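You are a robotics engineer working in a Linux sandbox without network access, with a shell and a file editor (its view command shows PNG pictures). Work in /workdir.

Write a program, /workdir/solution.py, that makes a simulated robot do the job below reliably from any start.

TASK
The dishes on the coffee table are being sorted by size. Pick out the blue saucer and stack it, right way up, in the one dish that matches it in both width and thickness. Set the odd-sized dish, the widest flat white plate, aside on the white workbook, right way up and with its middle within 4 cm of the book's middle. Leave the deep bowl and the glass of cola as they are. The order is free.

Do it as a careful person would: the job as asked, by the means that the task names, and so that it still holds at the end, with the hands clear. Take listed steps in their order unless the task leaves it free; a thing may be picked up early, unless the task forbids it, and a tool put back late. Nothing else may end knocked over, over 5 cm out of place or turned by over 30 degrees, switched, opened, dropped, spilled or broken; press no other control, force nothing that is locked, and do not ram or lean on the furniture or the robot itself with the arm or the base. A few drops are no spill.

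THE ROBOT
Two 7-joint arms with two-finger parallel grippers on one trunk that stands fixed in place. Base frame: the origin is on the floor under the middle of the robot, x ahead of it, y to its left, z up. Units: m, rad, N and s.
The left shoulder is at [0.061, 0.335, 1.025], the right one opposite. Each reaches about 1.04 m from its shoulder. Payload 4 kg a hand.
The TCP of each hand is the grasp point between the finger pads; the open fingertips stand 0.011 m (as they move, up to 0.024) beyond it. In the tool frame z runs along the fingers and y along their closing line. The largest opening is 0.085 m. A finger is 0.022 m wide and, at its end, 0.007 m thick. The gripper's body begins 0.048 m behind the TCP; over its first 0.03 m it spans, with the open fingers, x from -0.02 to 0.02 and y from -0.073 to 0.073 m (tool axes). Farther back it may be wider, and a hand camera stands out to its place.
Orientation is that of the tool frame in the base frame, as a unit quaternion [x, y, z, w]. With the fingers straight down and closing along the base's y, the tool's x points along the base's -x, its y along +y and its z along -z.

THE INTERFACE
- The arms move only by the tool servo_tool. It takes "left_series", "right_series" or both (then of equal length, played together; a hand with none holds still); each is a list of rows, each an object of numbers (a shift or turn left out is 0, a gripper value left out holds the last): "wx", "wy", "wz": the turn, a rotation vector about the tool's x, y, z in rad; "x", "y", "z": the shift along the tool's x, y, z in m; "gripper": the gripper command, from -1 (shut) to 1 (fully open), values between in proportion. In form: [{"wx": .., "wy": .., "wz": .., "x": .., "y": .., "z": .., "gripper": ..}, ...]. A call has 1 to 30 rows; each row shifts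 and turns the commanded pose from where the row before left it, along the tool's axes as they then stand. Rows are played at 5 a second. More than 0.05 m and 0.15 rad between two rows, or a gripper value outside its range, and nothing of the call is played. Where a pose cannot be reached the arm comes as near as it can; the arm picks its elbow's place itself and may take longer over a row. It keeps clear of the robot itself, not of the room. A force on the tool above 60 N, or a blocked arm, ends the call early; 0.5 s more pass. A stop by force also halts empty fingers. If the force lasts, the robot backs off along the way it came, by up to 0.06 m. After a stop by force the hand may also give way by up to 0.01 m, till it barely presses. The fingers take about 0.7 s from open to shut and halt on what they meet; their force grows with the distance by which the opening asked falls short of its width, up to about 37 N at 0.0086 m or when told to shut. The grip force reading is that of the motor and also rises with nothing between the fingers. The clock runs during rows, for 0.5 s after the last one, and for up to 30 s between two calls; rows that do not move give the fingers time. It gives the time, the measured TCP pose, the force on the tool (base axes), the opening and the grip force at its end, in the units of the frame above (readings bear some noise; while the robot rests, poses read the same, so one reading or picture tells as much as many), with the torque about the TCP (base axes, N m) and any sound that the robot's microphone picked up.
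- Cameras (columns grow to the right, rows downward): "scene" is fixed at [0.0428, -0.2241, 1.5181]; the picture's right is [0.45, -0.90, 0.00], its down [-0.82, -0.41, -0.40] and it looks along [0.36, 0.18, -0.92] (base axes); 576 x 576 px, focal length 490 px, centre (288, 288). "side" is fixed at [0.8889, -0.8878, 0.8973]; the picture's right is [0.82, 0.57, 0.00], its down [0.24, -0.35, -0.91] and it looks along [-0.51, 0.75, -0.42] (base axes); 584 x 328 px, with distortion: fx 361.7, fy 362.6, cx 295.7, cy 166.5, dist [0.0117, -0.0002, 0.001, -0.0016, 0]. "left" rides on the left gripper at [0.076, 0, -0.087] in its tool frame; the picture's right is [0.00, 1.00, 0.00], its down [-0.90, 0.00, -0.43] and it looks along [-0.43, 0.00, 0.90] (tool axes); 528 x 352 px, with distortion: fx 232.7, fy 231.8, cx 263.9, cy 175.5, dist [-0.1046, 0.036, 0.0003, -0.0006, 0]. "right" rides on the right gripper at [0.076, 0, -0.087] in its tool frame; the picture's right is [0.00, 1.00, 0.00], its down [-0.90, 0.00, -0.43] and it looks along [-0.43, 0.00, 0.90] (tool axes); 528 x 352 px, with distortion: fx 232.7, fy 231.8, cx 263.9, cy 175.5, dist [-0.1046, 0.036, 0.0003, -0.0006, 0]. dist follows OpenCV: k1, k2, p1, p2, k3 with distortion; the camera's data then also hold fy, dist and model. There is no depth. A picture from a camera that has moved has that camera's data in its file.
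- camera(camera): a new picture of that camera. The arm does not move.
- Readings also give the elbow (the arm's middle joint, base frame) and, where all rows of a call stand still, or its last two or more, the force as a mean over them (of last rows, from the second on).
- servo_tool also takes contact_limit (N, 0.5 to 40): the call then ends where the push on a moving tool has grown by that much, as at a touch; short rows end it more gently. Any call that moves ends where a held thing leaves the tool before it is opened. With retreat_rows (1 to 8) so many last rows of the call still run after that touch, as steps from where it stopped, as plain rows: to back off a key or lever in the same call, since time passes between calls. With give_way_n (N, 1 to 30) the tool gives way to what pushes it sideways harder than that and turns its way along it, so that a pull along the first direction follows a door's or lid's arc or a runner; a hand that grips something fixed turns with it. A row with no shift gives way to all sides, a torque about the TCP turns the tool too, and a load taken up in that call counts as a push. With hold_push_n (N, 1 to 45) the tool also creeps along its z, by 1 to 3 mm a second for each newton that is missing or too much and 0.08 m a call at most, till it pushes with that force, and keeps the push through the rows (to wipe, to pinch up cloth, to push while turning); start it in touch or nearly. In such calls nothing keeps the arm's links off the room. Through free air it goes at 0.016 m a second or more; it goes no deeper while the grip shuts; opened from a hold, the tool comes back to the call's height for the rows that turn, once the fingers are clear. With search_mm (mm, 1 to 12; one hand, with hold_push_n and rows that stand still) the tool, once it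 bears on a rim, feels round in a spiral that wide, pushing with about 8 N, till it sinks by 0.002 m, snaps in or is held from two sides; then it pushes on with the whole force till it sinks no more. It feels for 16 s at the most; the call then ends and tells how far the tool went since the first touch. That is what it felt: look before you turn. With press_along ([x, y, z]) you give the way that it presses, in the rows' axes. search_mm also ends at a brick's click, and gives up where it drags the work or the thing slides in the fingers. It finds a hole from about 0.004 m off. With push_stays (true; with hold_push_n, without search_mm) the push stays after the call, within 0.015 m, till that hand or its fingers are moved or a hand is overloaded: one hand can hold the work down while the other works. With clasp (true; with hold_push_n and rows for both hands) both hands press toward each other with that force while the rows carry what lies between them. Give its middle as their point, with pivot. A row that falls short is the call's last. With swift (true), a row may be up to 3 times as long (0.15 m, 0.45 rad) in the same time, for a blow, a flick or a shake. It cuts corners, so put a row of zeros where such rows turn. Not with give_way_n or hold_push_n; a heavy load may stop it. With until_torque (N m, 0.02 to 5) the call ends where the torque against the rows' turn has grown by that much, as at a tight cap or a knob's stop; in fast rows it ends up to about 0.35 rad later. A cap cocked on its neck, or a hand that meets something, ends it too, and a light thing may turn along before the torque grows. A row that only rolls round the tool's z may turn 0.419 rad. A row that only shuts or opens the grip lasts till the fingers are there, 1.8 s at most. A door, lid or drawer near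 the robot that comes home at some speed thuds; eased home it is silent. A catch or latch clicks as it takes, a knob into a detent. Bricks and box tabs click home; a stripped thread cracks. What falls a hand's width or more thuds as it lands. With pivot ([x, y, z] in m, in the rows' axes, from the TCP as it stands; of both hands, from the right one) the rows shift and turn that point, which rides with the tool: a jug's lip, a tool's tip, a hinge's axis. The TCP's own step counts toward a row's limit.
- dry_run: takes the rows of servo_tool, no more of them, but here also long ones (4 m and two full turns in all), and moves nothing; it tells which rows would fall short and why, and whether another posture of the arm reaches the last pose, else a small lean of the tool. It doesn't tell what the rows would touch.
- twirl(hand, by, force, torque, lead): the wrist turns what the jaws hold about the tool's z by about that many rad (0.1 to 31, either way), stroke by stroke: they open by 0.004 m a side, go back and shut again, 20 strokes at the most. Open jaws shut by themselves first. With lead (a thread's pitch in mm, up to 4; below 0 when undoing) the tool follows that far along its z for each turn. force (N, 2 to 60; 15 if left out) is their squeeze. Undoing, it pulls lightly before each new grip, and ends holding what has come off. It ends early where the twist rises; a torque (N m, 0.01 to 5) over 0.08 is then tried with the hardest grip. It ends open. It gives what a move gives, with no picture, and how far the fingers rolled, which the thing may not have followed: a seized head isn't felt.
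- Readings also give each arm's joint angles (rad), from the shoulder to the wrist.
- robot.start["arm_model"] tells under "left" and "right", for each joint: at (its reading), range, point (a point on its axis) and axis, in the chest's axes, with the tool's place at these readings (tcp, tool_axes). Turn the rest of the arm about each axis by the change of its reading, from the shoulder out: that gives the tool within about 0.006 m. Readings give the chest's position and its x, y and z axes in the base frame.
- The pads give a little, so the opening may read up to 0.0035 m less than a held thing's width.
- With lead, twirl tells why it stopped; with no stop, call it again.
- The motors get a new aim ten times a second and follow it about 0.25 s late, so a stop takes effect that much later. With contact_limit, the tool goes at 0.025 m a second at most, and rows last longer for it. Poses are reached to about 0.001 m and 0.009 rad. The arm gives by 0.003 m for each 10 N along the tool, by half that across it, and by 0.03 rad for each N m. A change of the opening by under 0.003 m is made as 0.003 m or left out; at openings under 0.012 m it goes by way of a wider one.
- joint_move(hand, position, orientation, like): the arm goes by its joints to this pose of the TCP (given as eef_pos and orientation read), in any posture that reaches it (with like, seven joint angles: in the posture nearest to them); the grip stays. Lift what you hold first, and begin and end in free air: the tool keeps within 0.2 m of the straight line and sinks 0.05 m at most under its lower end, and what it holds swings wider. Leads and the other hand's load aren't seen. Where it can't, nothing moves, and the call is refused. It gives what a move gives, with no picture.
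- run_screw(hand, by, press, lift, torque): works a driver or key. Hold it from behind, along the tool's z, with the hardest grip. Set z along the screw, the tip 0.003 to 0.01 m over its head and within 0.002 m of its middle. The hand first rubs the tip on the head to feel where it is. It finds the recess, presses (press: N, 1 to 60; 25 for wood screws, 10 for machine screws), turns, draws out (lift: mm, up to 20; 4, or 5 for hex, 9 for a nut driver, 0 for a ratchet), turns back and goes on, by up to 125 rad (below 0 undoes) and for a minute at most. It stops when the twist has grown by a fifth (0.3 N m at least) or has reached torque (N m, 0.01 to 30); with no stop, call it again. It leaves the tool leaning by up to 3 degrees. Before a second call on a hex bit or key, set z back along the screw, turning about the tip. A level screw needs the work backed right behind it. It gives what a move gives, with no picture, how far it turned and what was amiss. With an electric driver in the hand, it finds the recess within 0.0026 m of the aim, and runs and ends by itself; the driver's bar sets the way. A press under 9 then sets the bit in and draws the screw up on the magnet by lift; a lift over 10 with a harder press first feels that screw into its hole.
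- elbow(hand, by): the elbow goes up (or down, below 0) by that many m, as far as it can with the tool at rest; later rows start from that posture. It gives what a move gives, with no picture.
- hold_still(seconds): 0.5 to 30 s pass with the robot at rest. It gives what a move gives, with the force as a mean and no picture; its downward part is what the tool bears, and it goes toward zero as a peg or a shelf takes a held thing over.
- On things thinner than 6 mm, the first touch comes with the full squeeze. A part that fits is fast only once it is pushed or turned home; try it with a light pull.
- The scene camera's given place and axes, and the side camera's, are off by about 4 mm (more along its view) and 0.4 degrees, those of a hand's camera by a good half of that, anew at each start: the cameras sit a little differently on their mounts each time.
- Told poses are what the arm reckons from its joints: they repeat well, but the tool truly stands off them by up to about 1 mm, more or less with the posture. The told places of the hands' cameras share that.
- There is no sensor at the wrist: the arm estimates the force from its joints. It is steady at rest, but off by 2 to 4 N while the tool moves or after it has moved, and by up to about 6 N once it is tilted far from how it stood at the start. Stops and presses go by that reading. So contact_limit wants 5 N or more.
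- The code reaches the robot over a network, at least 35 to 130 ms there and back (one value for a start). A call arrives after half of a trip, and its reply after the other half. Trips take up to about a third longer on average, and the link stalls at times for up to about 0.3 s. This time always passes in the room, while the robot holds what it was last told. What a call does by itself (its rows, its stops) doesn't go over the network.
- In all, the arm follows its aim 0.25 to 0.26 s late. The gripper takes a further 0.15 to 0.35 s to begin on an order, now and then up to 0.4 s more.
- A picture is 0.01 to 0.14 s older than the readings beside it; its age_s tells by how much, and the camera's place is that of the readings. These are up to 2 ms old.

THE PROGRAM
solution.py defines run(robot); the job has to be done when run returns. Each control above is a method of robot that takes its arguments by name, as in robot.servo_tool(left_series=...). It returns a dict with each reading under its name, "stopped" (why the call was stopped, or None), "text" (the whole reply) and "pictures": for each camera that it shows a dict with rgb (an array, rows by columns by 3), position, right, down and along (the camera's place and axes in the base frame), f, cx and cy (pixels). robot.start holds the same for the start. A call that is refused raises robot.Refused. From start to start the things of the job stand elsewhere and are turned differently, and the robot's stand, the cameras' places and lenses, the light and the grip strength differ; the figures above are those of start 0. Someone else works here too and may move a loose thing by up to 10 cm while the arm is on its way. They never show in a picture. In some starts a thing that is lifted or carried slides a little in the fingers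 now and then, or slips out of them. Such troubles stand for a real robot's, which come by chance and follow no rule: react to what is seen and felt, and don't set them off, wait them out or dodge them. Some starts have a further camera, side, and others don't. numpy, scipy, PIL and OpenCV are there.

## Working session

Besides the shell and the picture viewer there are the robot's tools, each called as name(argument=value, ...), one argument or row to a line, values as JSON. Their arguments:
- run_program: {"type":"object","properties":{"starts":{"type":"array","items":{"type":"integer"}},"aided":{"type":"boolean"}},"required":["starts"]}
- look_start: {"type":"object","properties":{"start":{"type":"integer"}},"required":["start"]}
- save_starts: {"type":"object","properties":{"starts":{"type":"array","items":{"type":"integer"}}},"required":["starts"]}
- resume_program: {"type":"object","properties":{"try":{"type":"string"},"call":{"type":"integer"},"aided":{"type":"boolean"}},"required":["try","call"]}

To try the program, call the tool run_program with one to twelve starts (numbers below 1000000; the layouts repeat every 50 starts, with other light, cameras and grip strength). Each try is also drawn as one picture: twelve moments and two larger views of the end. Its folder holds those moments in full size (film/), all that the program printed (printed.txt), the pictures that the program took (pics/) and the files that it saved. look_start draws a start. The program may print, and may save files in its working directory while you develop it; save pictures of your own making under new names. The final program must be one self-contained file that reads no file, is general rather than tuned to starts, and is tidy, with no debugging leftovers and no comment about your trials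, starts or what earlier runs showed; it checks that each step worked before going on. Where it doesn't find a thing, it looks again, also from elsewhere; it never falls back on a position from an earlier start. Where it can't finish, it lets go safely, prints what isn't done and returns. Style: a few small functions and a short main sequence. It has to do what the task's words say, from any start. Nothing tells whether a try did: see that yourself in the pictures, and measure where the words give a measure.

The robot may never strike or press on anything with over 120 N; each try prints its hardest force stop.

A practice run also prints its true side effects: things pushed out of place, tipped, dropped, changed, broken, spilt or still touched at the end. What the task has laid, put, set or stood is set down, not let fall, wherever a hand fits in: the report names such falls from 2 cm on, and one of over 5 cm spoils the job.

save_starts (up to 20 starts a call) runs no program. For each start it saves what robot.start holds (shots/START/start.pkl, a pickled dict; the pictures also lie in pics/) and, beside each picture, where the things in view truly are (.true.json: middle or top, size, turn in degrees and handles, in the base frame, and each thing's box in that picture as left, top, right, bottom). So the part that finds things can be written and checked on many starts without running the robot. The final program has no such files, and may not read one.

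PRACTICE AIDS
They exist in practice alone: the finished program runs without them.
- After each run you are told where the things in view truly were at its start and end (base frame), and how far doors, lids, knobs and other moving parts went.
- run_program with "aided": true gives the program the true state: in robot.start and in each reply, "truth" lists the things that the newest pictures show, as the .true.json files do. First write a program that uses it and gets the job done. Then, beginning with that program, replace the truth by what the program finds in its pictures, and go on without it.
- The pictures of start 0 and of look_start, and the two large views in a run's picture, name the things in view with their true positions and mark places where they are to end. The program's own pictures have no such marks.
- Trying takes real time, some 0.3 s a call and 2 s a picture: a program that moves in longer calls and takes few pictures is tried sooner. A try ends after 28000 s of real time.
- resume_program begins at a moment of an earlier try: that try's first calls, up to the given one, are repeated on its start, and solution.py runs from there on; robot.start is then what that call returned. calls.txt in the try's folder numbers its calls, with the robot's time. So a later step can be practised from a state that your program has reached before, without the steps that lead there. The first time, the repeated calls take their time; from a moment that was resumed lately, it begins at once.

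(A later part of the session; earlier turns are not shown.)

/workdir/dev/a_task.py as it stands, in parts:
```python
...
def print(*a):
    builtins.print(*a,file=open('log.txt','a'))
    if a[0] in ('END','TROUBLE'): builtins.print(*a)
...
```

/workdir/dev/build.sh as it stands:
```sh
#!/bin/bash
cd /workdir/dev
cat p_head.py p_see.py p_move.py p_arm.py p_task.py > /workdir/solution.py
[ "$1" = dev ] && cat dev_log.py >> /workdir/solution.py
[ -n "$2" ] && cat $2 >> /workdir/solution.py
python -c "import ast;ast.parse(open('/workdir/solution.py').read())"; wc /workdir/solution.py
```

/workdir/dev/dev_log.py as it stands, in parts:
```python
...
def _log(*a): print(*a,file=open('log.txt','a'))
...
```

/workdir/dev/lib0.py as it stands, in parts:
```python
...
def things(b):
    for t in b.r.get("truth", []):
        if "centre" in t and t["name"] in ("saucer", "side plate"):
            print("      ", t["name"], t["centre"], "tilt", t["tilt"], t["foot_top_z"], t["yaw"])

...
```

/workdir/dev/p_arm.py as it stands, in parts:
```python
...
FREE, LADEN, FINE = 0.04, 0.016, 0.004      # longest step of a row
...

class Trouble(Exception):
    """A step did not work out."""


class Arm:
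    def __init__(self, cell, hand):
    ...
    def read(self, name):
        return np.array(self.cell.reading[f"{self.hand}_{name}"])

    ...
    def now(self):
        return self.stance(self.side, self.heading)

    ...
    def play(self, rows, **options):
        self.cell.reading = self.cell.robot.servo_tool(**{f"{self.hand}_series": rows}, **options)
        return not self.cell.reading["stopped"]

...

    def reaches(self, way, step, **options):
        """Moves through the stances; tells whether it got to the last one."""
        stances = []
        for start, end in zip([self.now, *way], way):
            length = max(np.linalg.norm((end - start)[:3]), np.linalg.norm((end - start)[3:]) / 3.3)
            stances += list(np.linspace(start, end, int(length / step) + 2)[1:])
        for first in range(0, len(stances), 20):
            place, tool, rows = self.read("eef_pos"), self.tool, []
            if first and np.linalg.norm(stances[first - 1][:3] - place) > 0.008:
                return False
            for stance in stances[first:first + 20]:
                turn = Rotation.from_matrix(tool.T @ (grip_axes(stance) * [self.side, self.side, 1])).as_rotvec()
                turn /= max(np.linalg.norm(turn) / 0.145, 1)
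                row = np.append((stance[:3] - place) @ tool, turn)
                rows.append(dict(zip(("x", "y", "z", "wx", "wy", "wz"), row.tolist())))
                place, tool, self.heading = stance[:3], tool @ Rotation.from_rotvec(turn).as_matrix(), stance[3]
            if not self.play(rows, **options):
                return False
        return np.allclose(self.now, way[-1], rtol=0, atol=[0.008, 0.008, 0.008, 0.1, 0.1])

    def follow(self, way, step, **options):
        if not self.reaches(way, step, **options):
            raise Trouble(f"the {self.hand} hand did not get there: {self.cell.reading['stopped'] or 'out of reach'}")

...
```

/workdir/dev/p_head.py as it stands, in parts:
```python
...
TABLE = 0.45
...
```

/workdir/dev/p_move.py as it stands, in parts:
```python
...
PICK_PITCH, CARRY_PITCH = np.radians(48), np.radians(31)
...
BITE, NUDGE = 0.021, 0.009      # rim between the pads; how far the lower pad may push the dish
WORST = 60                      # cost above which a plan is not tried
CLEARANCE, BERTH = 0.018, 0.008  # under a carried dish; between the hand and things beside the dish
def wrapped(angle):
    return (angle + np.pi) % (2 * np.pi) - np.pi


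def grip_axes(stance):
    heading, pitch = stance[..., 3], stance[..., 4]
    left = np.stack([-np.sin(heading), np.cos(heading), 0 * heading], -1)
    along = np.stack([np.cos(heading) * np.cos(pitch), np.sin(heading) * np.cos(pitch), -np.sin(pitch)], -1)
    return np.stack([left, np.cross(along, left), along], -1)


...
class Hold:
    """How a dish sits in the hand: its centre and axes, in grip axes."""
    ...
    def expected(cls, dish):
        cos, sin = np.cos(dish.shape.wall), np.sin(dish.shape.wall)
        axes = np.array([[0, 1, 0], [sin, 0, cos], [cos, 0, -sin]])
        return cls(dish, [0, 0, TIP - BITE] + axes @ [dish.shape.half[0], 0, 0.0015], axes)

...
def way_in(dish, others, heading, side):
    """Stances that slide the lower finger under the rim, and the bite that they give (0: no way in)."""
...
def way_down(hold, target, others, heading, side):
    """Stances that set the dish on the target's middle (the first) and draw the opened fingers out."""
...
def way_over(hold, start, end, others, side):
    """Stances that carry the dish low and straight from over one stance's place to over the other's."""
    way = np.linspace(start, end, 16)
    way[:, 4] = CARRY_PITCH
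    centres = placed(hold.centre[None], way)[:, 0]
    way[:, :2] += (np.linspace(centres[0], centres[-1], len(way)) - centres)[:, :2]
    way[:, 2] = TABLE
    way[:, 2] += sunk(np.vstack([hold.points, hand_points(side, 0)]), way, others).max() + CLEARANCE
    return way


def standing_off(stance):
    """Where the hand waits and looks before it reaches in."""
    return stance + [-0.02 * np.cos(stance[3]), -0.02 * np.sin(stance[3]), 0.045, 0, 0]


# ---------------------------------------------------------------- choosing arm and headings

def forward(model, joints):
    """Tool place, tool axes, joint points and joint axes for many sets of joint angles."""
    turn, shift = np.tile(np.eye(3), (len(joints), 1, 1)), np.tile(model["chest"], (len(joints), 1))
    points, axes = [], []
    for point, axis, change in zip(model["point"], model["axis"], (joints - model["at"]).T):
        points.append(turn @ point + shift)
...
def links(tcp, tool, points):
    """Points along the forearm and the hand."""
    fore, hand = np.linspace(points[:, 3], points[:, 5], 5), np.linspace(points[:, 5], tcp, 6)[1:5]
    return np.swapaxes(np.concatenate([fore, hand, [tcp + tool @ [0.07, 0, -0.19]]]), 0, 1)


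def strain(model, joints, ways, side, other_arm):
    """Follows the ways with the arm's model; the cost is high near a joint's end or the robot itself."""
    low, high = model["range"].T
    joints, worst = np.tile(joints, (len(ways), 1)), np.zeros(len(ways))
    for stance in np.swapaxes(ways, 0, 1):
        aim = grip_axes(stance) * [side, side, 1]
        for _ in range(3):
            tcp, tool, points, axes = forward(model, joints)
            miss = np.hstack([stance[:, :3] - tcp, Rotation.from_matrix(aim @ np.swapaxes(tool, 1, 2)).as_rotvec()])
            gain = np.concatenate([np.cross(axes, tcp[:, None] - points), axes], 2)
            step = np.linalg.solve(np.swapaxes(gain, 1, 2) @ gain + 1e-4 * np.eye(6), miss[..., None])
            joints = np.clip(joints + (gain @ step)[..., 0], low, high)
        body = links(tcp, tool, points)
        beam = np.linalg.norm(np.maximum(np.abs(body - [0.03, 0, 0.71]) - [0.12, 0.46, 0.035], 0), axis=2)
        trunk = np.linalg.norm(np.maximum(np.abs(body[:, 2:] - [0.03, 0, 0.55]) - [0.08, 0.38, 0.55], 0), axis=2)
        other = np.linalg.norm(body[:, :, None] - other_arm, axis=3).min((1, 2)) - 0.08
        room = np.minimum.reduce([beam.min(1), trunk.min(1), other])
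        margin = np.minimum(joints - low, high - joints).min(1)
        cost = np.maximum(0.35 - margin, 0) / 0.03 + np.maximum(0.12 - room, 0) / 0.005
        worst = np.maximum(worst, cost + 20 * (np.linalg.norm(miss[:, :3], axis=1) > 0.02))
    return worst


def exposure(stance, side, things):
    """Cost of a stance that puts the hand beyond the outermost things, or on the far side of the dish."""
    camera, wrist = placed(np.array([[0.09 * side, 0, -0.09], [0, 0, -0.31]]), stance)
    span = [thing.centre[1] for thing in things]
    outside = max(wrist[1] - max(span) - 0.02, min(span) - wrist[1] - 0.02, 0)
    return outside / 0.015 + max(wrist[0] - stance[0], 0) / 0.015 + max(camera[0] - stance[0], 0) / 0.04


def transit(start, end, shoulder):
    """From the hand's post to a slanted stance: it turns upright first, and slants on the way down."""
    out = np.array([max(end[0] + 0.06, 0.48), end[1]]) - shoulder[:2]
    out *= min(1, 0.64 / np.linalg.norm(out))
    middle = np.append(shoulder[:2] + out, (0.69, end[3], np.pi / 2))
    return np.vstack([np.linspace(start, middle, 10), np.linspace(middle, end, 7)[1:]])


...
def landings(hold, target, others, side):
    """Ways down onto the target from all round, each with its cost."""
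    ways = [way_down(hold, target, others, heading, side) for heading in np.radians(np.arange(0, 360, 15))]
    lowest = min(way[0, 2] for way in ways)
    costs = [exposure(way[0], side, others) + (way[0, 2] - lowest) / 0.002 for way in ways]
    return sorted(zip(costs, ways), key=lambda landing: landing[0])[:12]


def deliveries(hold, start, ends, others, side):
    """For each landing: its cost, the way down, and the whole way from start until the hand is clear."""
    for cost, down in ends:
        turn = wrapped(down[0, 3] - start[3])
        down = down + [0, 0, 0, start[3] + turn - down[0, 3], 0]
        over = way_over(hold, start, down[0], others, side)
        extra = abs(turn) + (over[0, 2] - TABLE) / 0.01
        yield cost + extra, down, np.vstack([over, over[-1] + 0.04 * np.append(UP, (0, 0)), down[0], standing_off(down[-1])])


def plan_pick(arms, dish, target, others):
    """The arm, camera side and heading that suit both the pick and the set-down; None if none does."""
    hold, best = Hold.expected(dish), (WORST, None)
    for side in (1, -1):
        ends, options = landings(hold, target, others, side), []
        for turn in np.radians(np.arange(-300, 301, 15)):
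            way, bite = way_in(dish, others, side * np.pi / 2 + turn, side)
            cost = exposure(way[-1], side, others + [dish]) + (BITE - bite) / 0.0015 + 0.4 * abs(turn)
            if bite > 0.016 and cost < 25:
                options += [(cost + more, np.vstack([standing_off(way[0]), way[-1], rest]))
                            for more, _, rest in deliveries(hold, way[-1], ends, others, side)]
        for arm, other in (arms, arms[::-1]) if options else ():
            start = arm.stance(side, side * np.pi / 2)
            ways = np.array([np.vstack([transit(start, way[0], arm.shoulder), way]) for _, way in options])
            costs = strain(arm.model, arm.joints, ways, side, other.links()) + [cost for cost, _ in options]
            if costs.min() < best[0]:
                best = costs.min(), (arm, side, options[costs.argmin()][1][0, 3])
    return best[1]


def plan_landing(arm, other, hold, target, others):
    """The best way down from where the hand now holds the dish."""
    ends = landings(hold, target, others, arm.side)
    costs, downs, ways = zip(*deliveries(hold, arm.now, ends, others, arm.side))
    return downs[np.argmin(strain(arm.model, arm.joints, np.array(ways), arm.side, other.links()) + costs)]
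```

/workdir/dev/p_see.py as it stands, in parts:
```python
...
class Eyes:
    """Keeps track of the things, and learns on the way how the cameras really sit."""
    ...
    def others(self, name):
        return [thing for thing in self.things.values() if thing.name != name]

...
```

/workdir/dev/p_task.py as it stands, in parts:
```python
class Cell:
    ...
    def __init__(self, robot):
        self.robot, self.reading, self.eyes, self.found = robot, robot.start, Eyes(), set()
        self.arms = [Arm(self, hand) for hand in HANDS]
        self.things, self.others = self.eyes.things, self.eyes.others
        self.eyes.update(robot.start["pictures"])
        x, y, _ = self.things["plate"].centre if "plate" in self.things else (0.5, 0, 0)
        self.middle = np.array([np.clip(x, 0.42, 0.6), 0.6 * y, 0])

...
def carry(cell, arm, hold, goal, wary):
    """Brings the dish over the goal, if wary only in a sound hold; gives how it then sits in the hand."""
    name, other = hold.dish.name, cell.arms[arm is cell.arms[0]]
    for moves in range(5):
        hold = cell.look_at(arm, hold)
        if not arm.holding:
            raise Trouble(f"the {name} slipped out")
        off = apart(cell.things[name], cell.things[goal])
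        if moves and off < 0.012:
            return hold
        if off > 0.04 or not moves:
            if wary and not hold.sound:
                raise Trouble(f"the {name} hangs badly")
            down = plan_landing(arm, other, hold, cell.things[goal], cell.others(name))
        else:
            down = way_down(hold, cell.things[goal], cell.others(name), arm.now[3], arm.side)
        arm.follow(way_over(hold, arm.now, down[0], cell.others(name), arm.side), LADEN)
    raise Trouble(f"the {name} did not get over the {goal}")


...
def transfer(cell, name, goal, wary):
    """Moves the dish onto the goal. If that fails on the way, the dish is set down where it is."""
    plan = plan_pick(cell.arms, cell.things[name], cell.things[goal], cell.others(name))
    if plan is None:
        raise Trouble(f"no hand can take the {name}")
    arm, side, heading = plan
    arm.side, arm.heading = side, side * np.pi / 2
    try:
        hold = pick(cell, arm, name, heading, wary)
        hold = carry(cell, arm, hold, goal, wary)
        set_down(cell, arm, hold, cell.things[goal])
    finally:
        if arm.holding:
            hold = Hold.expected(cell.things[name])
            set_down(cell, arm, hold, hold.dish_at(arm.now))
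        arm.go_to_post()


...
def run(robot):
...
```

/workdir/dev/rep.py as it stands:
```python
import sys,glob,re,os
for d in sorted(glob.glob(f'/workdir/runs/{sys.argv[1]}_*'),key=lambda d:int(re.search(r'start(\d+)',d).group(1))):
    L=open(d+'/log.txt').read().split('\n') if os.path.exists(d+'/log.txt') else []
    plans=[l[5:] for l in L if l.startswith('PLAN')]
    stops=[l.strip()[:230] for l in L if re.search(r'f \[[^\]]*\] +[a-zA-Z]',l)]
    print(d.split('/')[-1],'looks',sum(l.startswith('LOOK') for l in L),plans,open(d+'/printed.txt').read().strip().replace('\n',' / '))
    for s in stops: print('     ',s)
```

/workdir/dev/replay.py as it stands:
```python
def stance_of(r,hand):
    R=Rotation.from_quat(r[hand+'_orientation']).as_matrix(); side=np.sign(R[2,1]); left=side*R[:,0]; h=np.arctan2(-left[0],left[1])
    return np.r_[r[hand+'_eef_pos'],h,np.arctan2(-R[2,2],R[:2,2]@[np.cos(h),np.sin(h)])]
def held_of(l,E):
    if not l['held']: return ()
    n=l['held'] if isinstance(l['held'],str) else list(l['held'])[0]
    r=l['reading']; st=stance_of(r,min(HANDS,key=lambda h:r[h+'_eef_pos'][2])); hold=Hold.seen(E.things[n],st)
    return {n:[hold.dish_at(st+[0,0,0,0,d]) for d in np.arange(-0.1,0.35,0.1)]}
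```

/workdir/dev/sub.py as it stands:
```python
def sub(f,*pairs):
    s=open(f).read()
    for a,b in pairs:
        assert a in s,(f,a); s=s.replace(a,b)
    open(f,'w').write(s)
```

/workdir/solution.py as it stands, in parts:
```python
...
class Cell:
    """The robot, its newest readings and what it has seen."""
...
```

```bash
cd /workdir/dev; python - <<'E'
from sub import sub
s=open('p_move.py').read()
a=s.index('def deliveries(')
s=s[:a]+'''def deliveries(hold, start, ends, others, side):
    """For each landing: its cost, and the whole way from start until the hand is clear again."""
    for cost, down in ends:
        turn = wrapped(down[0, 3] - start[3])
        down = down + [0, 0, 0, start[3] + turn - down[0, 3], 0]
        over = way_over(hold, start, down[0], others, side)
        way = np.vstack([over, over[-1] + [0, 0, 0.04, 0, 0], down[0], standing_off(down[-1])])
        yield cost + abs(turn) + (over[0, 2] - TABLE) / 0.01, way


def rated(arm, other, side, options):
    """The options, each a cost and a way, with this arm's strain added."""
    costs, ways = zip(*options)
    costs = strain(arm.model, arm.joints, np.array(ways), side, other.links()) + costs
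    return [(cost, arm, side, way) for cost, way in zip(costs, ways)]


def best_in_reach(options):
    """The arm, side and way of the cheapest option that passes the robot's dry run."""
    for cost, arm, side, way in sorted(options, key=lambda option: option[0])[:DRY_RUNS]:
        if cost < WORST and arm.could(way, side):
            return arm, side, way
    raise Trouble("no way is in reach")


def plan_pick(arms, dish, target, others, tried):
    """The arm, camera side and heading that suit both pick and set-down, by choice not those tried before."""
    hold, options = Hold.expected(dish), []
    for side in (1, -1):
        ends, picks = landings(hold, target, others, side), []
        for turn in np.radians(np.arange(-300, 301, 15)):
            way, bite = way_in(dish, others, side * np.pi / 2 + turn, side)
            cost = exposure(way[-1], side, others + [dish]) + (BITE - bite) / 0.0015 + 0.4 * abs(turn)
            if bite > 0.016 and cost < 25:
                picks += [(cost + more, way, rest) for more, rest in deliveries(hold, way[-1], ends, others, side)]
        for arm, other in (arms, arms[::-1]) if picks else ():
            start = arm.stance(side, side * np.pi / 2)
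            options += rated(arm, other, side, [
                (cost + 3 * tried.count((arm, side, way[0, 3])),
                 np.vstack([transit(start, standing_off(way[0]), arm.shoulder), way[-1], rest]))
                for cost, way, rest in picks])
    arm, side, way = best_in_reach(options)
    return arm, side, way[way[:, 4] == PICK_PITCH][-1, 3]


def plan_landing(arm, other, hold, target, others):
    """The best stance in which to set the dish down, from where the hand now holds it."""
    options = deliveries(hold, arm.now, landings(hold, target, others, arm.side), others, arm.side)
    return best_in_reach(rated(arm, other, arm.side, options))[2][-2]
'''
open('p_move.py','w').write(s)
sub('p_move.py',
('WORST = 60                      # cost above which a plan is not tried','WORST, DRY_RUNS = 60, 40        # cost above which a plan is not tried; how many are tried'),
('np.linspace(start, end, 16)','np.linspace(start, end, 15)'),
('np.linspace(start, middle, 10), np.linspace(middle, end, 7)[1:]','np.linspace(start, middle, 7), np.linspace(middle, end, 5)[1:]'),
('cost + 20 * (np.linalg.norm(miss[:, :3], axis=1) > 0.02))','cost + 20 * ((np.linalg.norm(miss[:, :3], axis=1) > 0.02) | (room < 0.05)))'),
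('''# ---------------------------------------------------------------- choosing arm and headings

''','''# ---------------------------------------------------------------- choosing arm and headings

class Trouble(Exception):
    """A step did not work out."""


'''))
sub('p_arm.py',
('''class Trouble(Exception):
    """A step did not work out."""


''',''),
('''    def reaches(self, way, step, **options):
''','''    def rows(self, stances, side, longest_turn):
        place, tool, rows = self.read("eef_pos"), self.tool, []
        for stance in stances:
            turn = Rotation.from_matrix(tool.T @ (grip_axes(stance) * [side, side, 1])).as_rotvec()
            turn /= max(np.linalg.norm(turn) / longest_turn, 1)
            row = np.append((stance[:3] - place) @ tool, turn)
            rows.append(dict(zip(("x", "y", "z", "wx", "wy", "wz"), row.tolist())))
            place, tool = stance[:3], tool @ Rotation.from_rotvec(turn).as_matrix()
        return rows

    def could(self, way, side):
        reply = self.cell.robot.dry_run(**{f"{self.hand}_series": self.rows(way, side, np.pi)})
        return "every row is in reach" in reply["text"]

    def reaches(self, way, step, **options):
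'''),
('''            place, tool, rows = self.read("eef_pos"), self.tool, []
            if first and np.linalg.norm(stances[first - 1][:3] - place) > 0.008:
                return False
            for stance in stances[first:first + 20]:
                turn = Rotation.from_matrix(tool.T @ (grip_axes(stance) * [self.side, self.side, 1])).as_rotvec()
                turn /= max(np.linalg.norm(turn) / 0.145, 1)
                row = np.append((stance[:3] - place) @ tool, turn)
                rows.append(dict(zip(("x", "y", "z", "wx", "wy", "wz"), row.tolist())))
                place, tool, self.heading = stance[:3], tool @ Rotation.from_rotvec(turn).as_matrix(), stance[3]
            if not self.play(rows, **options):
                return False
''','''            if first and np.linalg.norm(stances[first - 1][:3] - self.now[:3]) > 0.008:
                return False
            part = stances[first:first + 20]
            self.heading = part[-1][3]
            if not self.play(self.rows(part, self.side, 0.145), **options):
                return False
'''))
sub('p_task.py',
('''    plan = plan_pick(cell.arms, cell.things[name], cell.things[goal], cell.others(name))
    if plan is None:
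        raise Trouble(f"no hand can take the {name}")
    arm, side, heading = plan
''','''    arm, side, heading = plan_pick(cell.arms, cell.things[name], cell.things[goal], cell.others(name), cell.tried)
    cell.tried.append((arm, side, heading))
'''),
('self.robot, self.reading, self.eyes, self.found = robot, robot.start, Eyes(), set()','self.robot, self.reading, self.eyes = robot, robot.start, Eyes()\n        self.found, self.tried = set(), []'),
('''            down = plan_landing(arm, other, hold, cell.things[goal], cell.others(name))
        else:
            down = way_down(hold, cell.things[goal], cell.others(name), arm.now[3], arm.side)
        arm.follow(way_over(hold, arm.now, down[0], cell.others(name), arm.side), LADEN)''',
'''            landing = plan_landing(arm, other, hold, cell.things[goal], cell.others(name))
        else:
            landing = way_down(hold, cell.things[goal], cell.others(name), arm.now[3], arm.side)[0]
        arm.follow(way_over(hold, arm.now, landing, cell.others(name), arm.side), LADEN)'''))
E
cat >> dev_log.py <<'E'
_could=Arm.could
def _c(self,way,side):
    ok=_could(self,way,side); _log('DRY',self.hand,side,len(way),np.degrees(way[[0,len(way)//2,-1],3]).round(),ok); return ok
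Arm.could=_c
E
./build.sh dev; cat p_arm.py | sed -n 1,100p
```

```text
  925  5486 45368 /workdir/solution.py


# ---------------------------------------------------------------- the robot

FREE, LADEN, FINE = 0.04, 0.016, 0.004      # longest step of a row
GUARD = 12                                  # newtons of push that end a move close to the things


class Arm:
    def __init__(self, cell, hand):
        self.cell, self.hand, self.side, self.heading = cell, hand, 1, np.pi / 2
        self.model = {key: np.array(value, float) for key, value in cell.reading["arm_model"][hand].items()}
        self.model["axis"] /= np.linalg.norm(self.model["axis"], axis=1, keepdims=True)
        self.model["chest"] = np.array(cell.reading["chest position"])
        self.shoulder, self.post, self.shut = self.model["point"][1], self.now[:3], False

    def read(self, name):
        return np.array(self.cell.reading[f"{self.hand}_{name}"])

    @property
    def joints(self):
        return self.read("joint angles")

    @property
    def tool(self):
        return Rotation.from_quat(self.read("orientation")).as_matrix()

    @property
    def now(self):
        return self.stance(self.side, self.heading)

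    @property
    def holding(self):
        return self.shut and self.read("finger_gap") > 0.0004

    def stance(self, side, near):
        left, along = side * self.tool[:, 0], self.tool[:, 2]
        heading = near + wrapped(np.arctan2(-left[0], left[1]) - near)
        pitch = np.arctan2(-along[2], along[:2] @ [np.cos(heading), np.sin(heading)])
        return np.append(self.read("eef_pos"), (heading, pitch))

    def links(self):
        tcp, tool, points, _ = forward(self.model, self.joints[None])
        return np.vstack([links(tcp, tool, points)[0], tcp])

    def play(self, rows, **options):
        self.cell.reading = self.cell.robot.servo_tool(**{f"{self.hand}_series": rows}, **options)
        return not self.cell.reading["stopped"]

    def grip(self, gap):
        self.play([{"gripper": gap / 0.0425 - 1}])
        self.shut = gap == 0

    def rows(self, stances, side, longest_turn):
        place, tool, rows = self.read("eef_pos"), self.tool, []
        for stance in stances:
            turn = Rotation.from_matrix(tool.T @ (grip_axes(stance) * [side, side, 1])).as_rotvec()
            turn /= max(np.linalg.norm(turn) / longest_turn, 1)
            row = np.append((stance[:3] - place) @ tool, turn)
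            rows.append(dict(zip(("x", "y", "z", "wx", "wy", "wz"), row.tolist())))
            place, tool = stance[:3], tool @ Rotation.from_rotvec(turn).as_matrix()
        return rows

    def could(self, way, side):
        reply = self.cell.robot.dry_run(**{f"{self.hand}_series": self.rows(way, side, np.pi)})
        return "every row is in reach" in reply["text"]

    def reaches(self, way, step, **options):
        """Moves through the stances; tells whether it got to the last one."""
        stances = []
        for start, end in zip([self.now, *way], way):
            length = max(np.linalg.norm((end - start)[:3]), np.linalg.norm((end - start)[3:]) / 3.3)
            stances += list(np.linspace(start, end, int(length / step) + 2)[1:])
        for first in range(0, len(stances), 20):
            if first and np.linalg.norm(stances[first - 1][:3] - self.now[:3]) > 0.008:
                return False
            part = stances[first:first + 20]
            self.heading = part[-1][3]
            if not self.play(self.rows(part, self.side, 0.145), **options):
                return False
        return np.allclose(self.now, way[-1], rtol=0, atol=[0.008, 0.008, 0.008, 0.1, 0.1])

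    def follow(self, way, step, **options):
        if not self.reaches(way, step, **options):
            raise Trouble(f"the {self.hand} hand did not get there: {self.cell.reading['stopped'] or 'out of reach'}")

    def go_to_post(self):
        """Backs out, then rises and turns to look down on the table."""
        post = np.append(self.post, (self.side * np.pi / 2, np.pi / 2))
        if self.now[4] < 1.3:
            self.reaches([standing_off(self.now)], LADEN)
            way = transit(post, self.now, self.shoulder)[::-1][1:]
        else:
            way = [np.append(self.now[:2], (post[2], *self.now[3:])), post]
        if not self.reaches(way, FREE):
            self.reaches([np.append(self.now[:2], (post[2], *self.now[3:]))], FREE)
            if self.now[2] > 0.74:
                with suppress(self.cell.robot.Refused):
                    self.cell.reading = self.cell.robot.joint_move(
                        hand=self.hand, position=post[:3].tolist(), orientation=[0, 1, 0, 0],
```

```bash
cd /workdir/dev; python - <<'E'
from sub import sub
sub('p_move.py',
('"""For each landing: its cost, and the whole way from start until the hand is clear again."""','"""For each landing: its cost, the whole way from start until the hand is clear again, and its stance."""'),
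('yield cost + abs(turn) + (over[0, 2] - TABLE) / 0.01, way\n','yield cost + abs(turn) + (over[0, 2] - TABLE) / 0.01, way, down[0]\n'),
('''    """The options, each a cost and a way, with this arm's strain added."""
    costs, ways = zip(*options)
''','''    """The options, each a cost, a way and the stance that it is about, with this arm's strain added."""
    costs, ways, stances = zip(*options)
'''),
('[(cost, arm, side, way) for cost, way in zip(costs, ways)]','[(cost, arm, side, way, stance) for cost, way, stance in zip(costs, ways, stances)]'),
('The arm, side and way of the cheapest','The arm, side and stance of the cheapest'),
('for cost, arm, side, way in sorted(','for cost, arm, side, way, stance in sorted('),
('            return arm, side, way\n','            return arm, side, stance\n'),
('for more, rest in deliveries','for more, rest, _ in deliveries'),
('way[-1], rest]))\n','way[-1], rest]), way[0])\n'),
('''    arm, side, way = best_in_reach(options)
    return arm, side, way[way[:, 4] == PICK_PITCH][-1, 3]
''','''    arm, side, stance = best_in_reach(options)
    return arm, side, stance[3]
'''),
('options))[2][-2]','options))[2]'))
E
./build.sh dev; sed -n '/^def deliveries/,/^# -----/p' /workdir/solution.py
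cat > t_smoke.py <<'E'
# offline smoke test with a fake robot that does nothing but planning
import pickle,numpy as np,data,os
os.chdir('/tmp'); exec(open('/workdir/solution.py').read())
class R:
    Refused=KeyError; start=data.start(25)
    def dry_run(s,**k): assert len(list(k.values())[0])<=30; return {'text':'every row is in reach'}
c=Cell(R()); p=plan_pick(c.arms,c.things['blue saucer'],c.things['white saucer'],c.others('blue saucer'),[]); print(p)
print(plan_pick(c.arms,c.things['blue saucer'],c.things['white saucer'],c.others('blue saucer'),[p]))
print(plan_landing(*c.arms,Hold.expected(c.things['blue saucer']),c.things['white saucer'],c.others('blue saucer')))
E
python t_smoke.py
```

```text
  925  5498 45450 /workdir/solution.py
def deliveries(hold, start, ends, others, side):
    """For each landing: its cost, the whole way from start until the hand is clear again, and its stance."""
    for cost, down in ends:
        turn = wrapped(down[0, 3] - start[3])
        down = down + [0, 0, 0, start[3] + turn - down[0, 3], 0]
        over = way_over(hold, start, down[0], others, side)
        way = np.vstack([over, over[-1] + [0, 0, 0.04, 0, 0], down[0], standing_off(down[-1])])
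        yield cost + abs(turn) + (over[0, 2] - TABLE) / 0.01, way, down[0]


def rated(arm, other, side, options):
    """The options, each a cost, a way and the stance that it is about, with this arm's strain added."""
    costs, ways, stances = zip(*options)
    costs = strain(arm.model, arm.joints, np.array(ways), side, other.links()) + costs
    return [(cost, arm, side, way, stance) for cost, way, stance in zip(costs, ways, stances)]


def best_in_reach(options):
    """The arm, side and stance of the cheapest option that passes the robot's dry run."""
    for cost, arm, side, way, stance in sorted(options, key=lambda option: option[0])[:DRY_RUNS]:
        if cost < WORST and arm.could(way, side):
            return arm, side, stance
    raise Trouble("no way is in reach")


def plan_pick(arms, dish, target, others, tried):
    """The arm, camera side and heading that suit both pick and set-down, by choice not those tried before."""
    hold, options = Hold.expected(dish), []
    for side in (1, -1):
        ends, picks = landings(hold, target, others, side), []
        for turn in np.radians(np.arange(-300, 301, 15)):
            way, bite = way_in(dish, others, side * np.pi / 2 + turn, side)
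            cost = exposure(way[-1], side, others + [dish]) + (BITE - bite) / 0.0015 + 0.4 * abs(turn)
            if bite > 0.016 and cost < 25:
                picks += [(cost + more, way, rest) for more, rest, _ in deliveries(hold, way[-1], ends, others, side)]
        for arm, other in (arms, arms[::-1]) if picks else ():
            start = arm.stance(side, side * np.pi / 2)
            options += rated(arm, other, side, [
                (cost + 3 * tried.count((arm, side, way[0, 3])),
                 np.vstack([transit(start, standing_off(way[0]), arm.shoulder), way[-1], rest]), way[0])
                for cost, way, rest in picks])
    arm, side, stance = best_in_reach(options)
    return arm, side, stance[3]


def plan_landing(arm, other, hold, target, others):
    """The best stance in which to set the dish down, from where the hand now holds it."""
    options = deliveries(hold, arm.now, landings(hold, target, others, arm.side), others, arm.side)
    return best_in_reach(rated(arm, other, arm.side, options))[2]


# ---------------------------------------------------------------- the robot
(<__main__.Arm object at 0x7ff785f965d0>, 1, np.float64(1.5707963267948966))
(<__main__.Arm object at 0x7ff785f965d0>, 1, np.float64(1.5707963267948966))
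[0.35858258 0.12257144 0.49902719 1.04719755 0.54105207]
```

run_program(
  starts=[25,75,125,19,0,10],
)

```text
start 25: the program ran to its end; ended at 127 s after 67 calls; force stops 0; side effects: none; picture: runs/022_start25/film.png
truly, at the start (base frame, m): saucer middle [0.372, -0.03, 0.466], turned -90.0 degrees; saucer top [0.395, 0.184, 0.456], turned -161.0 degrees; side plate middle [0.372, -0.03, 0.46], turned -90.0 degrees; workbook middle [0.461, -0.385, 0.457], turned 176.0 degrees; cereal bowl middle [0.592, 0.13, 0.484], turned -90.0 degrees; saucer middle [0.395, 0.184, 0.46], turned -161.0 degrees; coffee table middle [0.46, -0.02, 0.225], turned -92.0 degrees; glass middle [0.633, 0.371, 0.515], turned -90.0 degrees
truly, at the end (base frame, m): saucer middle [0.395, 0.18, 0.466], turned -88.0 degrees; saucer top [0.395, 0.184, 0.456], turned -161.0 degrees; side plate middle [0.465, -0.383, 0.474], turned -149.0 degrees; workbook middle [0.461, -0.385, 0.457], turned 176.0 degrees; glass middle [0.633, 0.371, 0.515], turned -90.0 degrees; saucer middle [0.395, 0.184, 0.46], turned -161.0 degrees; cereal bowl middle [0.592, 0.13, 0.484], turned -90.0 degrees

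start 75: the program ran to its end; ended at 142 s after 75 calls; force stops 0; side effects: none; picture: runs/022_start75/film.png
truly, at the start (base frame, m): saucer middle [0.372, -0.03, 0.466], turned -90.0 degrees; saucer top [0.395, 0.184, 0.456], turned -161.0 degrees; side plate middle [0.372, -0.03, 0.46], turned -90.0 degrees; workbook middle [0.461, -0.385, 0.457], turned 176.0 degrees; cereal bowl middle [0.592, 0.13, 0.484], turned -90.0 degrees; saucer middle [0.395, 0.184, 0.46], turned -161.0 degrees; coffee table middle [0.46, -0.02, 0.225], turned -92.0 degrees; glass middle [0.633, 0.371, 0.515], turned -90.0 degrees
truly, at the end (base frame, m): saucer middle [0.395, 0.173, 0.468], turned -76.0 degrees; saucer top [0.395, 0.184, 0.456], turned -161.0 degrees; side plate middle [0.468, -0.383, 0.474], turned -150.0 degrees; workbook middle [0.461, -0.385, 0.457], turned 176.0 degrees; glass middle [0.633, 0.371, 0.515], turned -90.0 degrees; saucer middle [0.395, 0.184, 0.46], turned -161.0 degrees; cereal bowl middle [0.592, 0.13, 0.484], turned -90.0 degrees

start 125: the program ran to its end; ended at 166 s after 86 calls; force stops 0; side effects: none; picture: runs/022_start125/film.png
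truly, at the start (base frame, m): saucer middle [0.372, -0.03, 0.466], turned -90.0 degrees; saucer top [0.395, 0.184, 0.456], turned -161.0 degrees; side plate middle [0.372, -0.03, 0.46], turned -90.0 degrees; workbook middle [0.461, -0.385, 0.457], turned 176.0 degrees; cereal bowl middle [0.592, 0.13, 0.484], turned -90.0 degrees; saucer middle [0.395, 0.184, 0.46], turned -161.0 degrees; glass middle [0.633, 0.371, 0.515], turned -90.0 degrees; coffee table middle [0.46, -0.02, 0.225], turned -92.0 degrees
truly, at the end (base frame, m): saucer middle [0.396, 0.185, 0.466], turned -93.0 degrees; saucer top [0.395, 0.184, 0.456], turned -161.0 degrees; side plate middle [0.462, -0.386, 0.474], turned -67.0 degrees; workbook middle [0.461, -0.385, 0.457], turned 176.0 degrees; glass middle [0.633, 0.371, 0.515], turned -90.0 degrees; saucer middle [0.395, 0.184, 0.46], turned -161.0 degrees; cereal bowl middle [0.592, 0.13, 0.484], turned -90.0 degrees
Trouble: the right hand did not get there: stopped in row 13 (right hand): the held thing left the tool; the commanded pose is now the measured one.
Trouble: the left hand did not get there: stopped in row 11 (left hand): the held thing left the tool; the commanded pose is now the measured one.

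start 19: the program ran to its end; ended at 174 s after 91 calls; force stops 0; side effects: none; picture: runs/022_start19/film.png
truly, at the start (base frame, m): saucer middle [0.338, -0.03, 0.466], turned -90.0 degrees; saucer top [0.298, 0.359, 0.456], turned 1.0 degrees; side plate middle [0.338, -0.03, 0.46], turned -90.0 degrees; workbook middle [0.388, -0.372, 0.457], turned 25.0 degrees; glass middle [0.599, 0.371, 0.515], turned -90.0 degrees; cereal bowl middle [0.558, 0.13, 0.484], turned -90.0 degrees; saucer middle [0.298, 0.359, 0.46], turned 1.0 degrees; coffee table middle [0.426, -0.02, 0.225], turned -92.0 degrees
truly, at the end (base frame, m): saucer middle [0.298, 0.36, 0.466], turned 105.0 degrees; saucer top [0.298, 0.359, 0.456], turned 1.0 degrees; side plate middle [0.387, -0.376, 0.474], turned -101.0 degrees; workbook middle [0.388, -0.372, 0.457], turned 25.0 degrees; glass middle [0.599, 0.371, 0.515], turned -90.0 degrees; saucer middle [0.298, 0.359, 0.46], turned 1.0 degrees; cereal bowl middle [0.558, 0.13, 0.484], turned -90.0 degrees
Trouble: the blue saucer hangs badly.

start 0: the program ran to its end; ended at 120 s after 67 calls; force stops 0; side effects: none; picture: runs/022_start0/film.png
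truly, at the start (base frame, m): saucer middle [0.45, -0.008, 0.466], turned -90.0 degrees; saucer top [0.392, 0.26, 0.456], turned 121.0 degrees; side plate middle [0.45, -0.008, 0.46], turned -90.0 degrees; workbook middle [0.475, -0.356, 0.457], turned -26.0 degrees; cereal bowl middle [0.67, 0.152, 0.484], turned -90.0 degrees; saucer middle [0.392, 0.26, 0.46], turned 121.0 degrees; coffee table middle [0.538, 0.002, 0.225], turned -92.0 degrees; glass middle [0.711, 0.393, 0.515], turned -90.0 degrees
truly, at the end (base frame, m): saucer middle [0.392, 0.254, 0.467], turned -75.0 degrees; saucer top [0.392, 0.26, 0.456], turned 121.0 degrees; side plate middle [0.475, -0.36, 0.474], turned -102.0 degrees; workbook middle [0.475, -0.356, 0.457], turned -26.0 degrees; saucer middle [0.392, 0.26, 0.46], turned 121.0 degrees; glass middle [0.711, 0.393, 0.515], turned -90.0 degrees

start 10: the program ran to its end; ended at 120 s after 65 calls; force stops 0; side effects: none; picture: runs/022_start10/film.png
truly, at the start (base frame, m): saucer middle [0.45, 0.214, 0.466], turned -90.0 degrees; saucer top [0.399, 0.433, 0.456], turned -29.0 degrees; side plate middle [0.45, 0.214, 0.46], turned -90.0 degrees; workbook middle [0.535, -0.135, 0.457], turned -155.0 degrees; glass middle [0.711, 0.615, 0.515], turned -90.0 degrees; cereal bowl middle [0.67, 0.374, 0.484], turned -90.0 degrees; saucer middle [0.399, 0.433, 0.46], turned -29.0 degrees; coffee table middle [0.538, 0.224, 0.225], turned -92.0 degrees
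truly, at the end (base frame, m): saucer middle [0.398, 0.43, 0.466], turned -90.0 degrees; saucer top [0.399, 0.433, 0.456], turned -29.0 degrees; side plate middle [0.535, -0.139, 0.474], turned -75.0 degrees; workbook middle [0.535, -0.135, 0.457], turned -155.0 degrees; saucer middle [0.399, 0.433, 0.46], turned -29.0 degrees; cereal bowl middle [0.67, 0.374, 0.484], turned -90.0 degrees
```

```bash
cd /workdir/dev; python rep.py 022; grep -c "DRY.*False" /workdir/runs/022_*/log.txt; grep DRY /workdir/runs/022_start{25,75,125}/log.txt | cut -d/ -f4-
```

```text
022_start0 looks 9 ["blue saucer ('right', 1, 75)", "plate ('left', -1, -75)"] 
022_start10 looks 9 ["blue saucer ('right', 1, 75)", "plate ('left', -1, -105)"] 
022_start19 looks 12 ["blue saucer ('right', 1, 90)", "blue saucer ('left', 1, 270)", "plate ('left', -1, -90)"] Trouble: the blue saucer hangs badly.
022_start25 looks 9 ["blue saucer ('right', 1, 90)", "plate ('right', -1, -270)"] 
022_start75 looks 10 ["blue saucer ('right', -1, 75)", "plate ('right', -1, 90)"] 
      75.7 left 10 rows  {'contact_limit': 5} at [0.395  0.1729 0.5059] h 90 p 90 gap 0.0 f [-0. -0. -0.] stopped in row 6 (left hand): the force on the tool changed by as much as was asked; the commanded pose now lies on the row's line
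022_start125 looks 12 ["blue saucer ('right', 1, 90)", "plate ('left', -1, -75)", "plate ('left', -1, -90)"] Trouble: the right hand did not get there: stopped in row 13 (right hand): the held thing left the tool; the commanded pose is now the measured one. / Trouble: the left hand did not get there: stopped in row 11 (left hand): the held thing left the tool; the commanded pose is now the measured one.
      44.2 right 15 rows   at [0.3897 0.0815 0.5296] h 90 p 31 gap 0.0 f [ 2. -0. -2.] stopped in row 13 (right hand): the held thing left the tool; the commanded pose is now the measured one
      59.2 left 11 rows  {'contact_limit': 5} at [0.3897 0.1517 0.4929] h 90 p 90 gap 0.0 f [ 0.  2. -1.] stopped in row 11 (left hand): the force on the tool changed by as much as was asked; the commanded pose now lies on the row's lin
      98.5 left 20 rows   at [ 0.3753 -0.0499  0.5265] h -75 p 31 gap 0.0 f [ 3.  2. -2.] stopped in row 11 (left hand): the held thing left the tool; the commanded pose is now the measured one
/workdir/runs/022_start0/log.txt:0
/workdir/runs/022_start10/log.txt:0
/workdir/runs/022_start125/log.txt:0
/workdir/runs/022_start19/log.txt:0
/workdir/runs/022_start25/log.txt:0
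/workdir/runs/022_start75/log.txt:0
022_start25/log.txt:DRY right 1 30 [90. 90. 90.] True
022_start25/log.txt:DRY right 1 18 [90. 90. 90.] True
022_start25/log.txt:DRY right -1 30 [ -90. -283. -330.] True
022_start25/log.txt:DRY right -1 18 [-270. -309. -330.] True
022_start75/log.txt:DRY right -1 30 [-90.  75.  75.] True
022_start75/log.txt:DRY right -1 18 [75. 85. 90.] True
022_start75/log.txt:DRY right -1 30 [-90.  77.  30.] True
022_start75/log.txt:DRY right -1 18 [90. 51. 30.] True
022_start125/log.txt:DRY right 1 30 [ 90.  93. 105.] True
022_start125/log.txt:DRY right 1 18 [90. 90. 90.] True
022_start125/log.txt:DRY left -1 30 [-90. -75. -75.] True
022_start125/log.txt:DRY left -1 18 [-75. -75. -75.] True
022_start125/log.txt:DRY left -1 30 [-90. -87. -75.] True
022_start125/log.txt:DRY left -1 18 [-90. -80. -75.] True
```

```bash
cd /workdir/dev; grep -v "^      [pbw][lo][aw]\|^      workb" /workdir/runs/022_start75/log.txt | sed -n 1,52p | cut -c1-170; echo; grep -v "^      [pb][lo][aw]\|^      w" /workdir/runs/022_start19/log.txt | sed -n 5,45p | cut -c1-170; python show2.py 022_start75:3 022_start75:4 022_start75:5 022_start19:2 >/dev/null
```

```text
     4.7 left 12 rows   at [0.419  0.3122 0.8509] h 90 p 90 gap 0.0852 f [-0. -1. -3.]  
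     6.3 left 1 rows G  at [0.4197 0.3122 0.8506] h 90 p 90 gap 0.0 f [ 0.  0. -1.]  
     8.7 right 8 rows   at [ 0.4197 -0.3477  0.85  ] h 90 p 90 gap 0.0852 f [-0.  0. -2.]  
    10.5 right 1 rows G  at [ 0.4197 -0.3479  0.8499] h 90 p 90 gap 0.0 f [-0.  0. -2.]  
LOOK 0 t=10 held=None
      blue saucer  1.59 [ 0.3746 -0.0311  0.466 ] tilt 0
      white saucer 2.13 [0.3977 0.1833 0.46  ] tilt 0
DRY right -1 30 [-90.  75.  75.] True
PLAN blue saucer ('right', -1, 75)
    17.1 right 1 rows G  at [ 0.4196 -0.3479  0.8499] h -90 p 90 gap 0.02 f [-0.  0. -2.]  
    21.7 right 20 rows   at [ 0.4691 -0.1907  0.7156] h 47 p 90 gap 0.02 f [-3.  0. -2.]  
    24.9 right 12 rows   at [ 0.3403 -0.1602  0.5685] h 75 p 48 gap 0.02 f [-1.  2. -2.]  
LOOK 1 t=25 held=None
      blue saucer  0.97 [ 0.3724 -0.0293  0.466 ] tilt 0
      white saucer 2.31 [0.396  0.1845 0.46  ] tilt 0
    30.8 right 13 rows  {'contact_limit': 12} at [ 0.3435 -0.1387  0.5224] h 75 p 48 gap 0.02 f [-2. -1. -2.]  
    35.4 right 20 rows  {'contact_limit': 12} at [ 0.3536 -0.1007  0.4896] h 75 p 48 gap 0.02 f [-1. -0. -3.]  
    37.4 right 7 rows  {'contact_limit': 12} at [ 0.3562 -0.0868  0.4851] h 75 p 48 gap 0.02 f [-3. -1. -3.]  
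    38.7 right 1 rows G  at [ 0.3563 -0.0859  0.4879] h 75 p 47 gap 0.0096 f [-3.  0.  3.]  
    42.2 right 14 rows   at [ 0.3566 -0.0864  0.5196] h 75 p 32 gap 0.0028 f [-2.  1. -6.]  
LOOK 2 t=42 held=blue saucer
      blue saucer  0.57 [ 0.3776 -0.0153  0.493 ] tilt 14
      white saucer 2.32 [0.3953 0.1843 0.4602] tilt 0
DRY right -1 18 [75. 85. 90.] True
    48.4 right 15 rows   at [0.3944 0.1132 0.5293] h 90 p 31 gap 0.0028 f [-3. -1. -4.]  
LOOK 3 t=48 held=blue saucer
      blue saucer  1.75 [0.3966 0.1869 0.5035] tilt 13
      white saucer 0.24 [0.3953 0.1843 0.4602] tilt 0
    53.2 right 9 rows  {'contact_limit': 12} at [0.3926 0.1125 0.5014] h 90 p 31 gap 0.0028 f [-3. -0. -3.]  
    54.4 right 1 rows G  at [0.3922 0.1122 0.5004] h 90 p 31 gap 0.014 f [-3. -1. -3.]  
    57.7 right 13 rows   at [0.3933 0.0745 0.5024] h 90 p 31 gap 0.014 f [-2.  1. -4.]  
    59.2 right 4 rows   at [0.3934 0.0543 0.5472] h 90 p 31 gap 0.014 f [-1.  1. -3.]  
    63.9 right 20 rows   at [ 0.4502 -0.1454  0.7716] h -0 p 90 gap 0.014 f [-3.  0. -4.]  
    67.0 right 12 rows   at [ 0.4207 -0.3472  0.8506] h -90 p 90 gap 0.014 f [-4.  1. -2.]  
    68.3 right 1 rows G  at [ 0.4209 -0.3472  0.8507] h -90 p 90 gap 0.0 f [-3.  1. -1.]  
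LOOK 4 t=68 held=None
      blue saucer  1.09 [0.395  0.1722 0.4677] tilt 3
      white saucer 0.31 [0.3956 0.1838 0.46  ] tilt 0
    73.9 left 11 rows   at [0.3954 0.1734 0.5214] h 90 p 90 gap 0.0 f [ 0.  0. -2.]  
    75.7 left 10 rows  {'contact_limit': 5} at [0.395  0.1729 0.5059] h 90 p 90 gap 0.0 f [-0. -0. -0.] stopped in row 6 (left hand): the force on the tool changed by as 
    76.9 left 3 rows  {'hold_push_n': 5} at [0.3957 0.1834 0.4995] h 90 p 90 gap 0.0 f [-2. -1.  1.]  
    80.1 left 13 rows   at [0.4207 0.3132 0.85  ] h 90 p 90 gap 0.0 f [ 0. -2. -0.]  
LOOK 5 t=80 held=None
      blue saucer  1.20 [0.3954 0.1729 0.4676] tilt 3
      white saucer 0.28 [0.3956 0.1841 0.46  ] tilt 0
DRY right -1 30 [-90.  77.  30.] True
PLAN plate ('right', -1, 90)
    86.1 right 1 rows G  at [ 0.4209 -0.3472  0.8507] h -90 p 90 gap 0.02 f [-1.  1. -2.]  
    90.8 right 20 rows   at [ 0.4697 -0.2153  0.7165] h 60 p 90 gap 0.02 f [-1. -1. -3.]  
    93.8 right 12 rows   at [ 0.3738 -0.1869  0.5617] h 90 p 48 gap 0.02 f [-0. -0. -3.]  
LOOK 6 t=94 held=None
      blue saucer  1.83 [0.3954 0.1725 0.4676] tilt 3

LOOK 0 t=9 held=None
      blue saucer  3.00 [ 0.3368 -0.0334  0.466 ] tilt 0
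DRY right 1 30 [90. 90. 90.] True
PLAN blue saucer ('right', 1, 90)
    15.0 right 1 rows G  at [ 0.4202 -0.3496  0.8498] h 90 p 90 gap 0.02 f [0. 1. 0.]  
    19.8 right 20 rows   at [ 0.3361 -0.1671  0.5685] h 90 p 48 gap 0.02 f [ 0.  1. -1.]  
LOOK 1 t=20 held=None
      blue saucer  2.77 [ 0.3383 -0.0307  0.466 ] tilt 0
    25.6 right 13 rows  {'contact_limit': 12} at [ 0.3386 -0.1433  0.5227] h 90 p 48 gap 0.02 f [-0.  0. -0.]  
    30.3 right 20 rows  {'contact_limit': 12} at [ 0.339  -0.1059  0.4914] h 90 p 48 gap 0.0195 f [ 1. -2.  5.]  
    32.3 right 7 rows  {'contact_limit': 12} at [ 0.3384 -0.0923  0.4875] h 90 p 48 gap 0.0195 f [-2. -7. 12.]  
    33.4 right 1 rows G  at [ 0.3379 -0.0904  0.4871] h 90 p 47 gap 0.0051 f [-1. -4. 10.]  
    37.0 right 15 rows   at [ 0.3373 -0.0892  0.5187] h 90 p 31 gap 0.0016 f [ 0.  0. -2.]  
LOOK 2 t=37 held=blue saucer
      blue saucer  2.09 [ 0.337  -0.0102  0.4764] tilt 18
    41.8 right 8 rows  {'contact_limit': 12} at [ 0.3376 -0.0841  0.4969] h 90 p 31 gap 0.0016 f [-1. -0. -1.]  
    43.0 right 1 rows G  at [ 0.3375 -0.084   0.4968] h 90 p 31 gap 0.0141 f [-0. -0. -1.]  
    47.0 right 17 rows   at [ 0.3372 -0.1239  0.4781] h 90 p 31 gap 0.0141 f [-2.  1.  1.]  
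    48.4 right 4 rows   at [ 0.3366 -0.1436  0.5229] h 90 p 31 gap 0.0141 f [ 2. -1. -2.]  
    53.3 right 20 rows   at [ 0.4197 -0.3508  0.8497] h 90 p 90 gap 0.0141 f [ 1.  2. -1.]  
    54.3 right 1 rows G  at [ 0.4201 -0.3504  0.8494] h 90 p 90 gap 0.0 f [-0.  1. -0.]  
LOOK 3 t=54 held=None
      blue saucer  3.00 [ 0.3365 -0.0034  0.466 ] tilt 0
DRY left 1 30 [ 90. 235. 105.] True
PLAN blue saucer ('left', 1, 270)
    59.4 left 1 rows G  at [0.4196 0.3103 0.8501] h 90 p 90 gap 0.02 f [-0.  0.  4.]  
    64.0 left 20 rows   at [0.4708 0.1606 0.7155] h 240 p 90 gap 0.02 f [1. 1. 3.]  
    67.0 left 12 rows   at [0.337  0.1297 0.5672] h 270 p 48 gap 0.02 f [-0.  0. -2.]  
LOOK 4 t=67 held=None
      blue saucer  2.12 [ 0.3373 -0.0023  0.466 ] tilt 0
    73.3 left 13 rows  {'contact_limit': 12} at [0.3362 0.1113 0.5228] h 270 p 48 gap 0.02 f [-1.  0.  0.]  
    77.9 left 20 rows  {'contact_limit': 12} at [0.338  0.0713 0.4869] h 270 p 48 gap 0.02 f [-2.  3. -2.]  
    79.9 left 7 rows  {'contact_limit': 12} at [0.3369 0.0578 0.4845] h 270 p 48 gap 0.02 f [ 1.  2. -1.]  
    81.1 left 1 rows G  at [0.3367 0.057  0.4881] h 270 p 47 gap 0.0099 f [1. 1. 6.]  
    84.5 left 14 rows   at [0.3373 0.0567 0.523 ] h 270 p 33 gap 0.0032 f [-1.  3. -2.]  
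LOOK 5 t=84 held=blue saucer
      blue saucer  1.04 [ 0.3369 -0.019   0.4914] tilt 13
DRY left 1 18 [270. 164. 105.] True
    92.2 left 20 rows   at [0.3852 0.1446 0.5631] h 220 p 31 gap 0.0032 f [-2.  0. -4.]  
    96.8 left 20 rows   at [0.3859 0.2062 0.5634] h 161 p 31 gap 0.0032 f [-2. -1. -1.]  
   101.3 left 19 rows   at [0.3163 0.2854 0.5636] h 105 p 31 gap 0.0032 f [-2. -2.  2.]  
```

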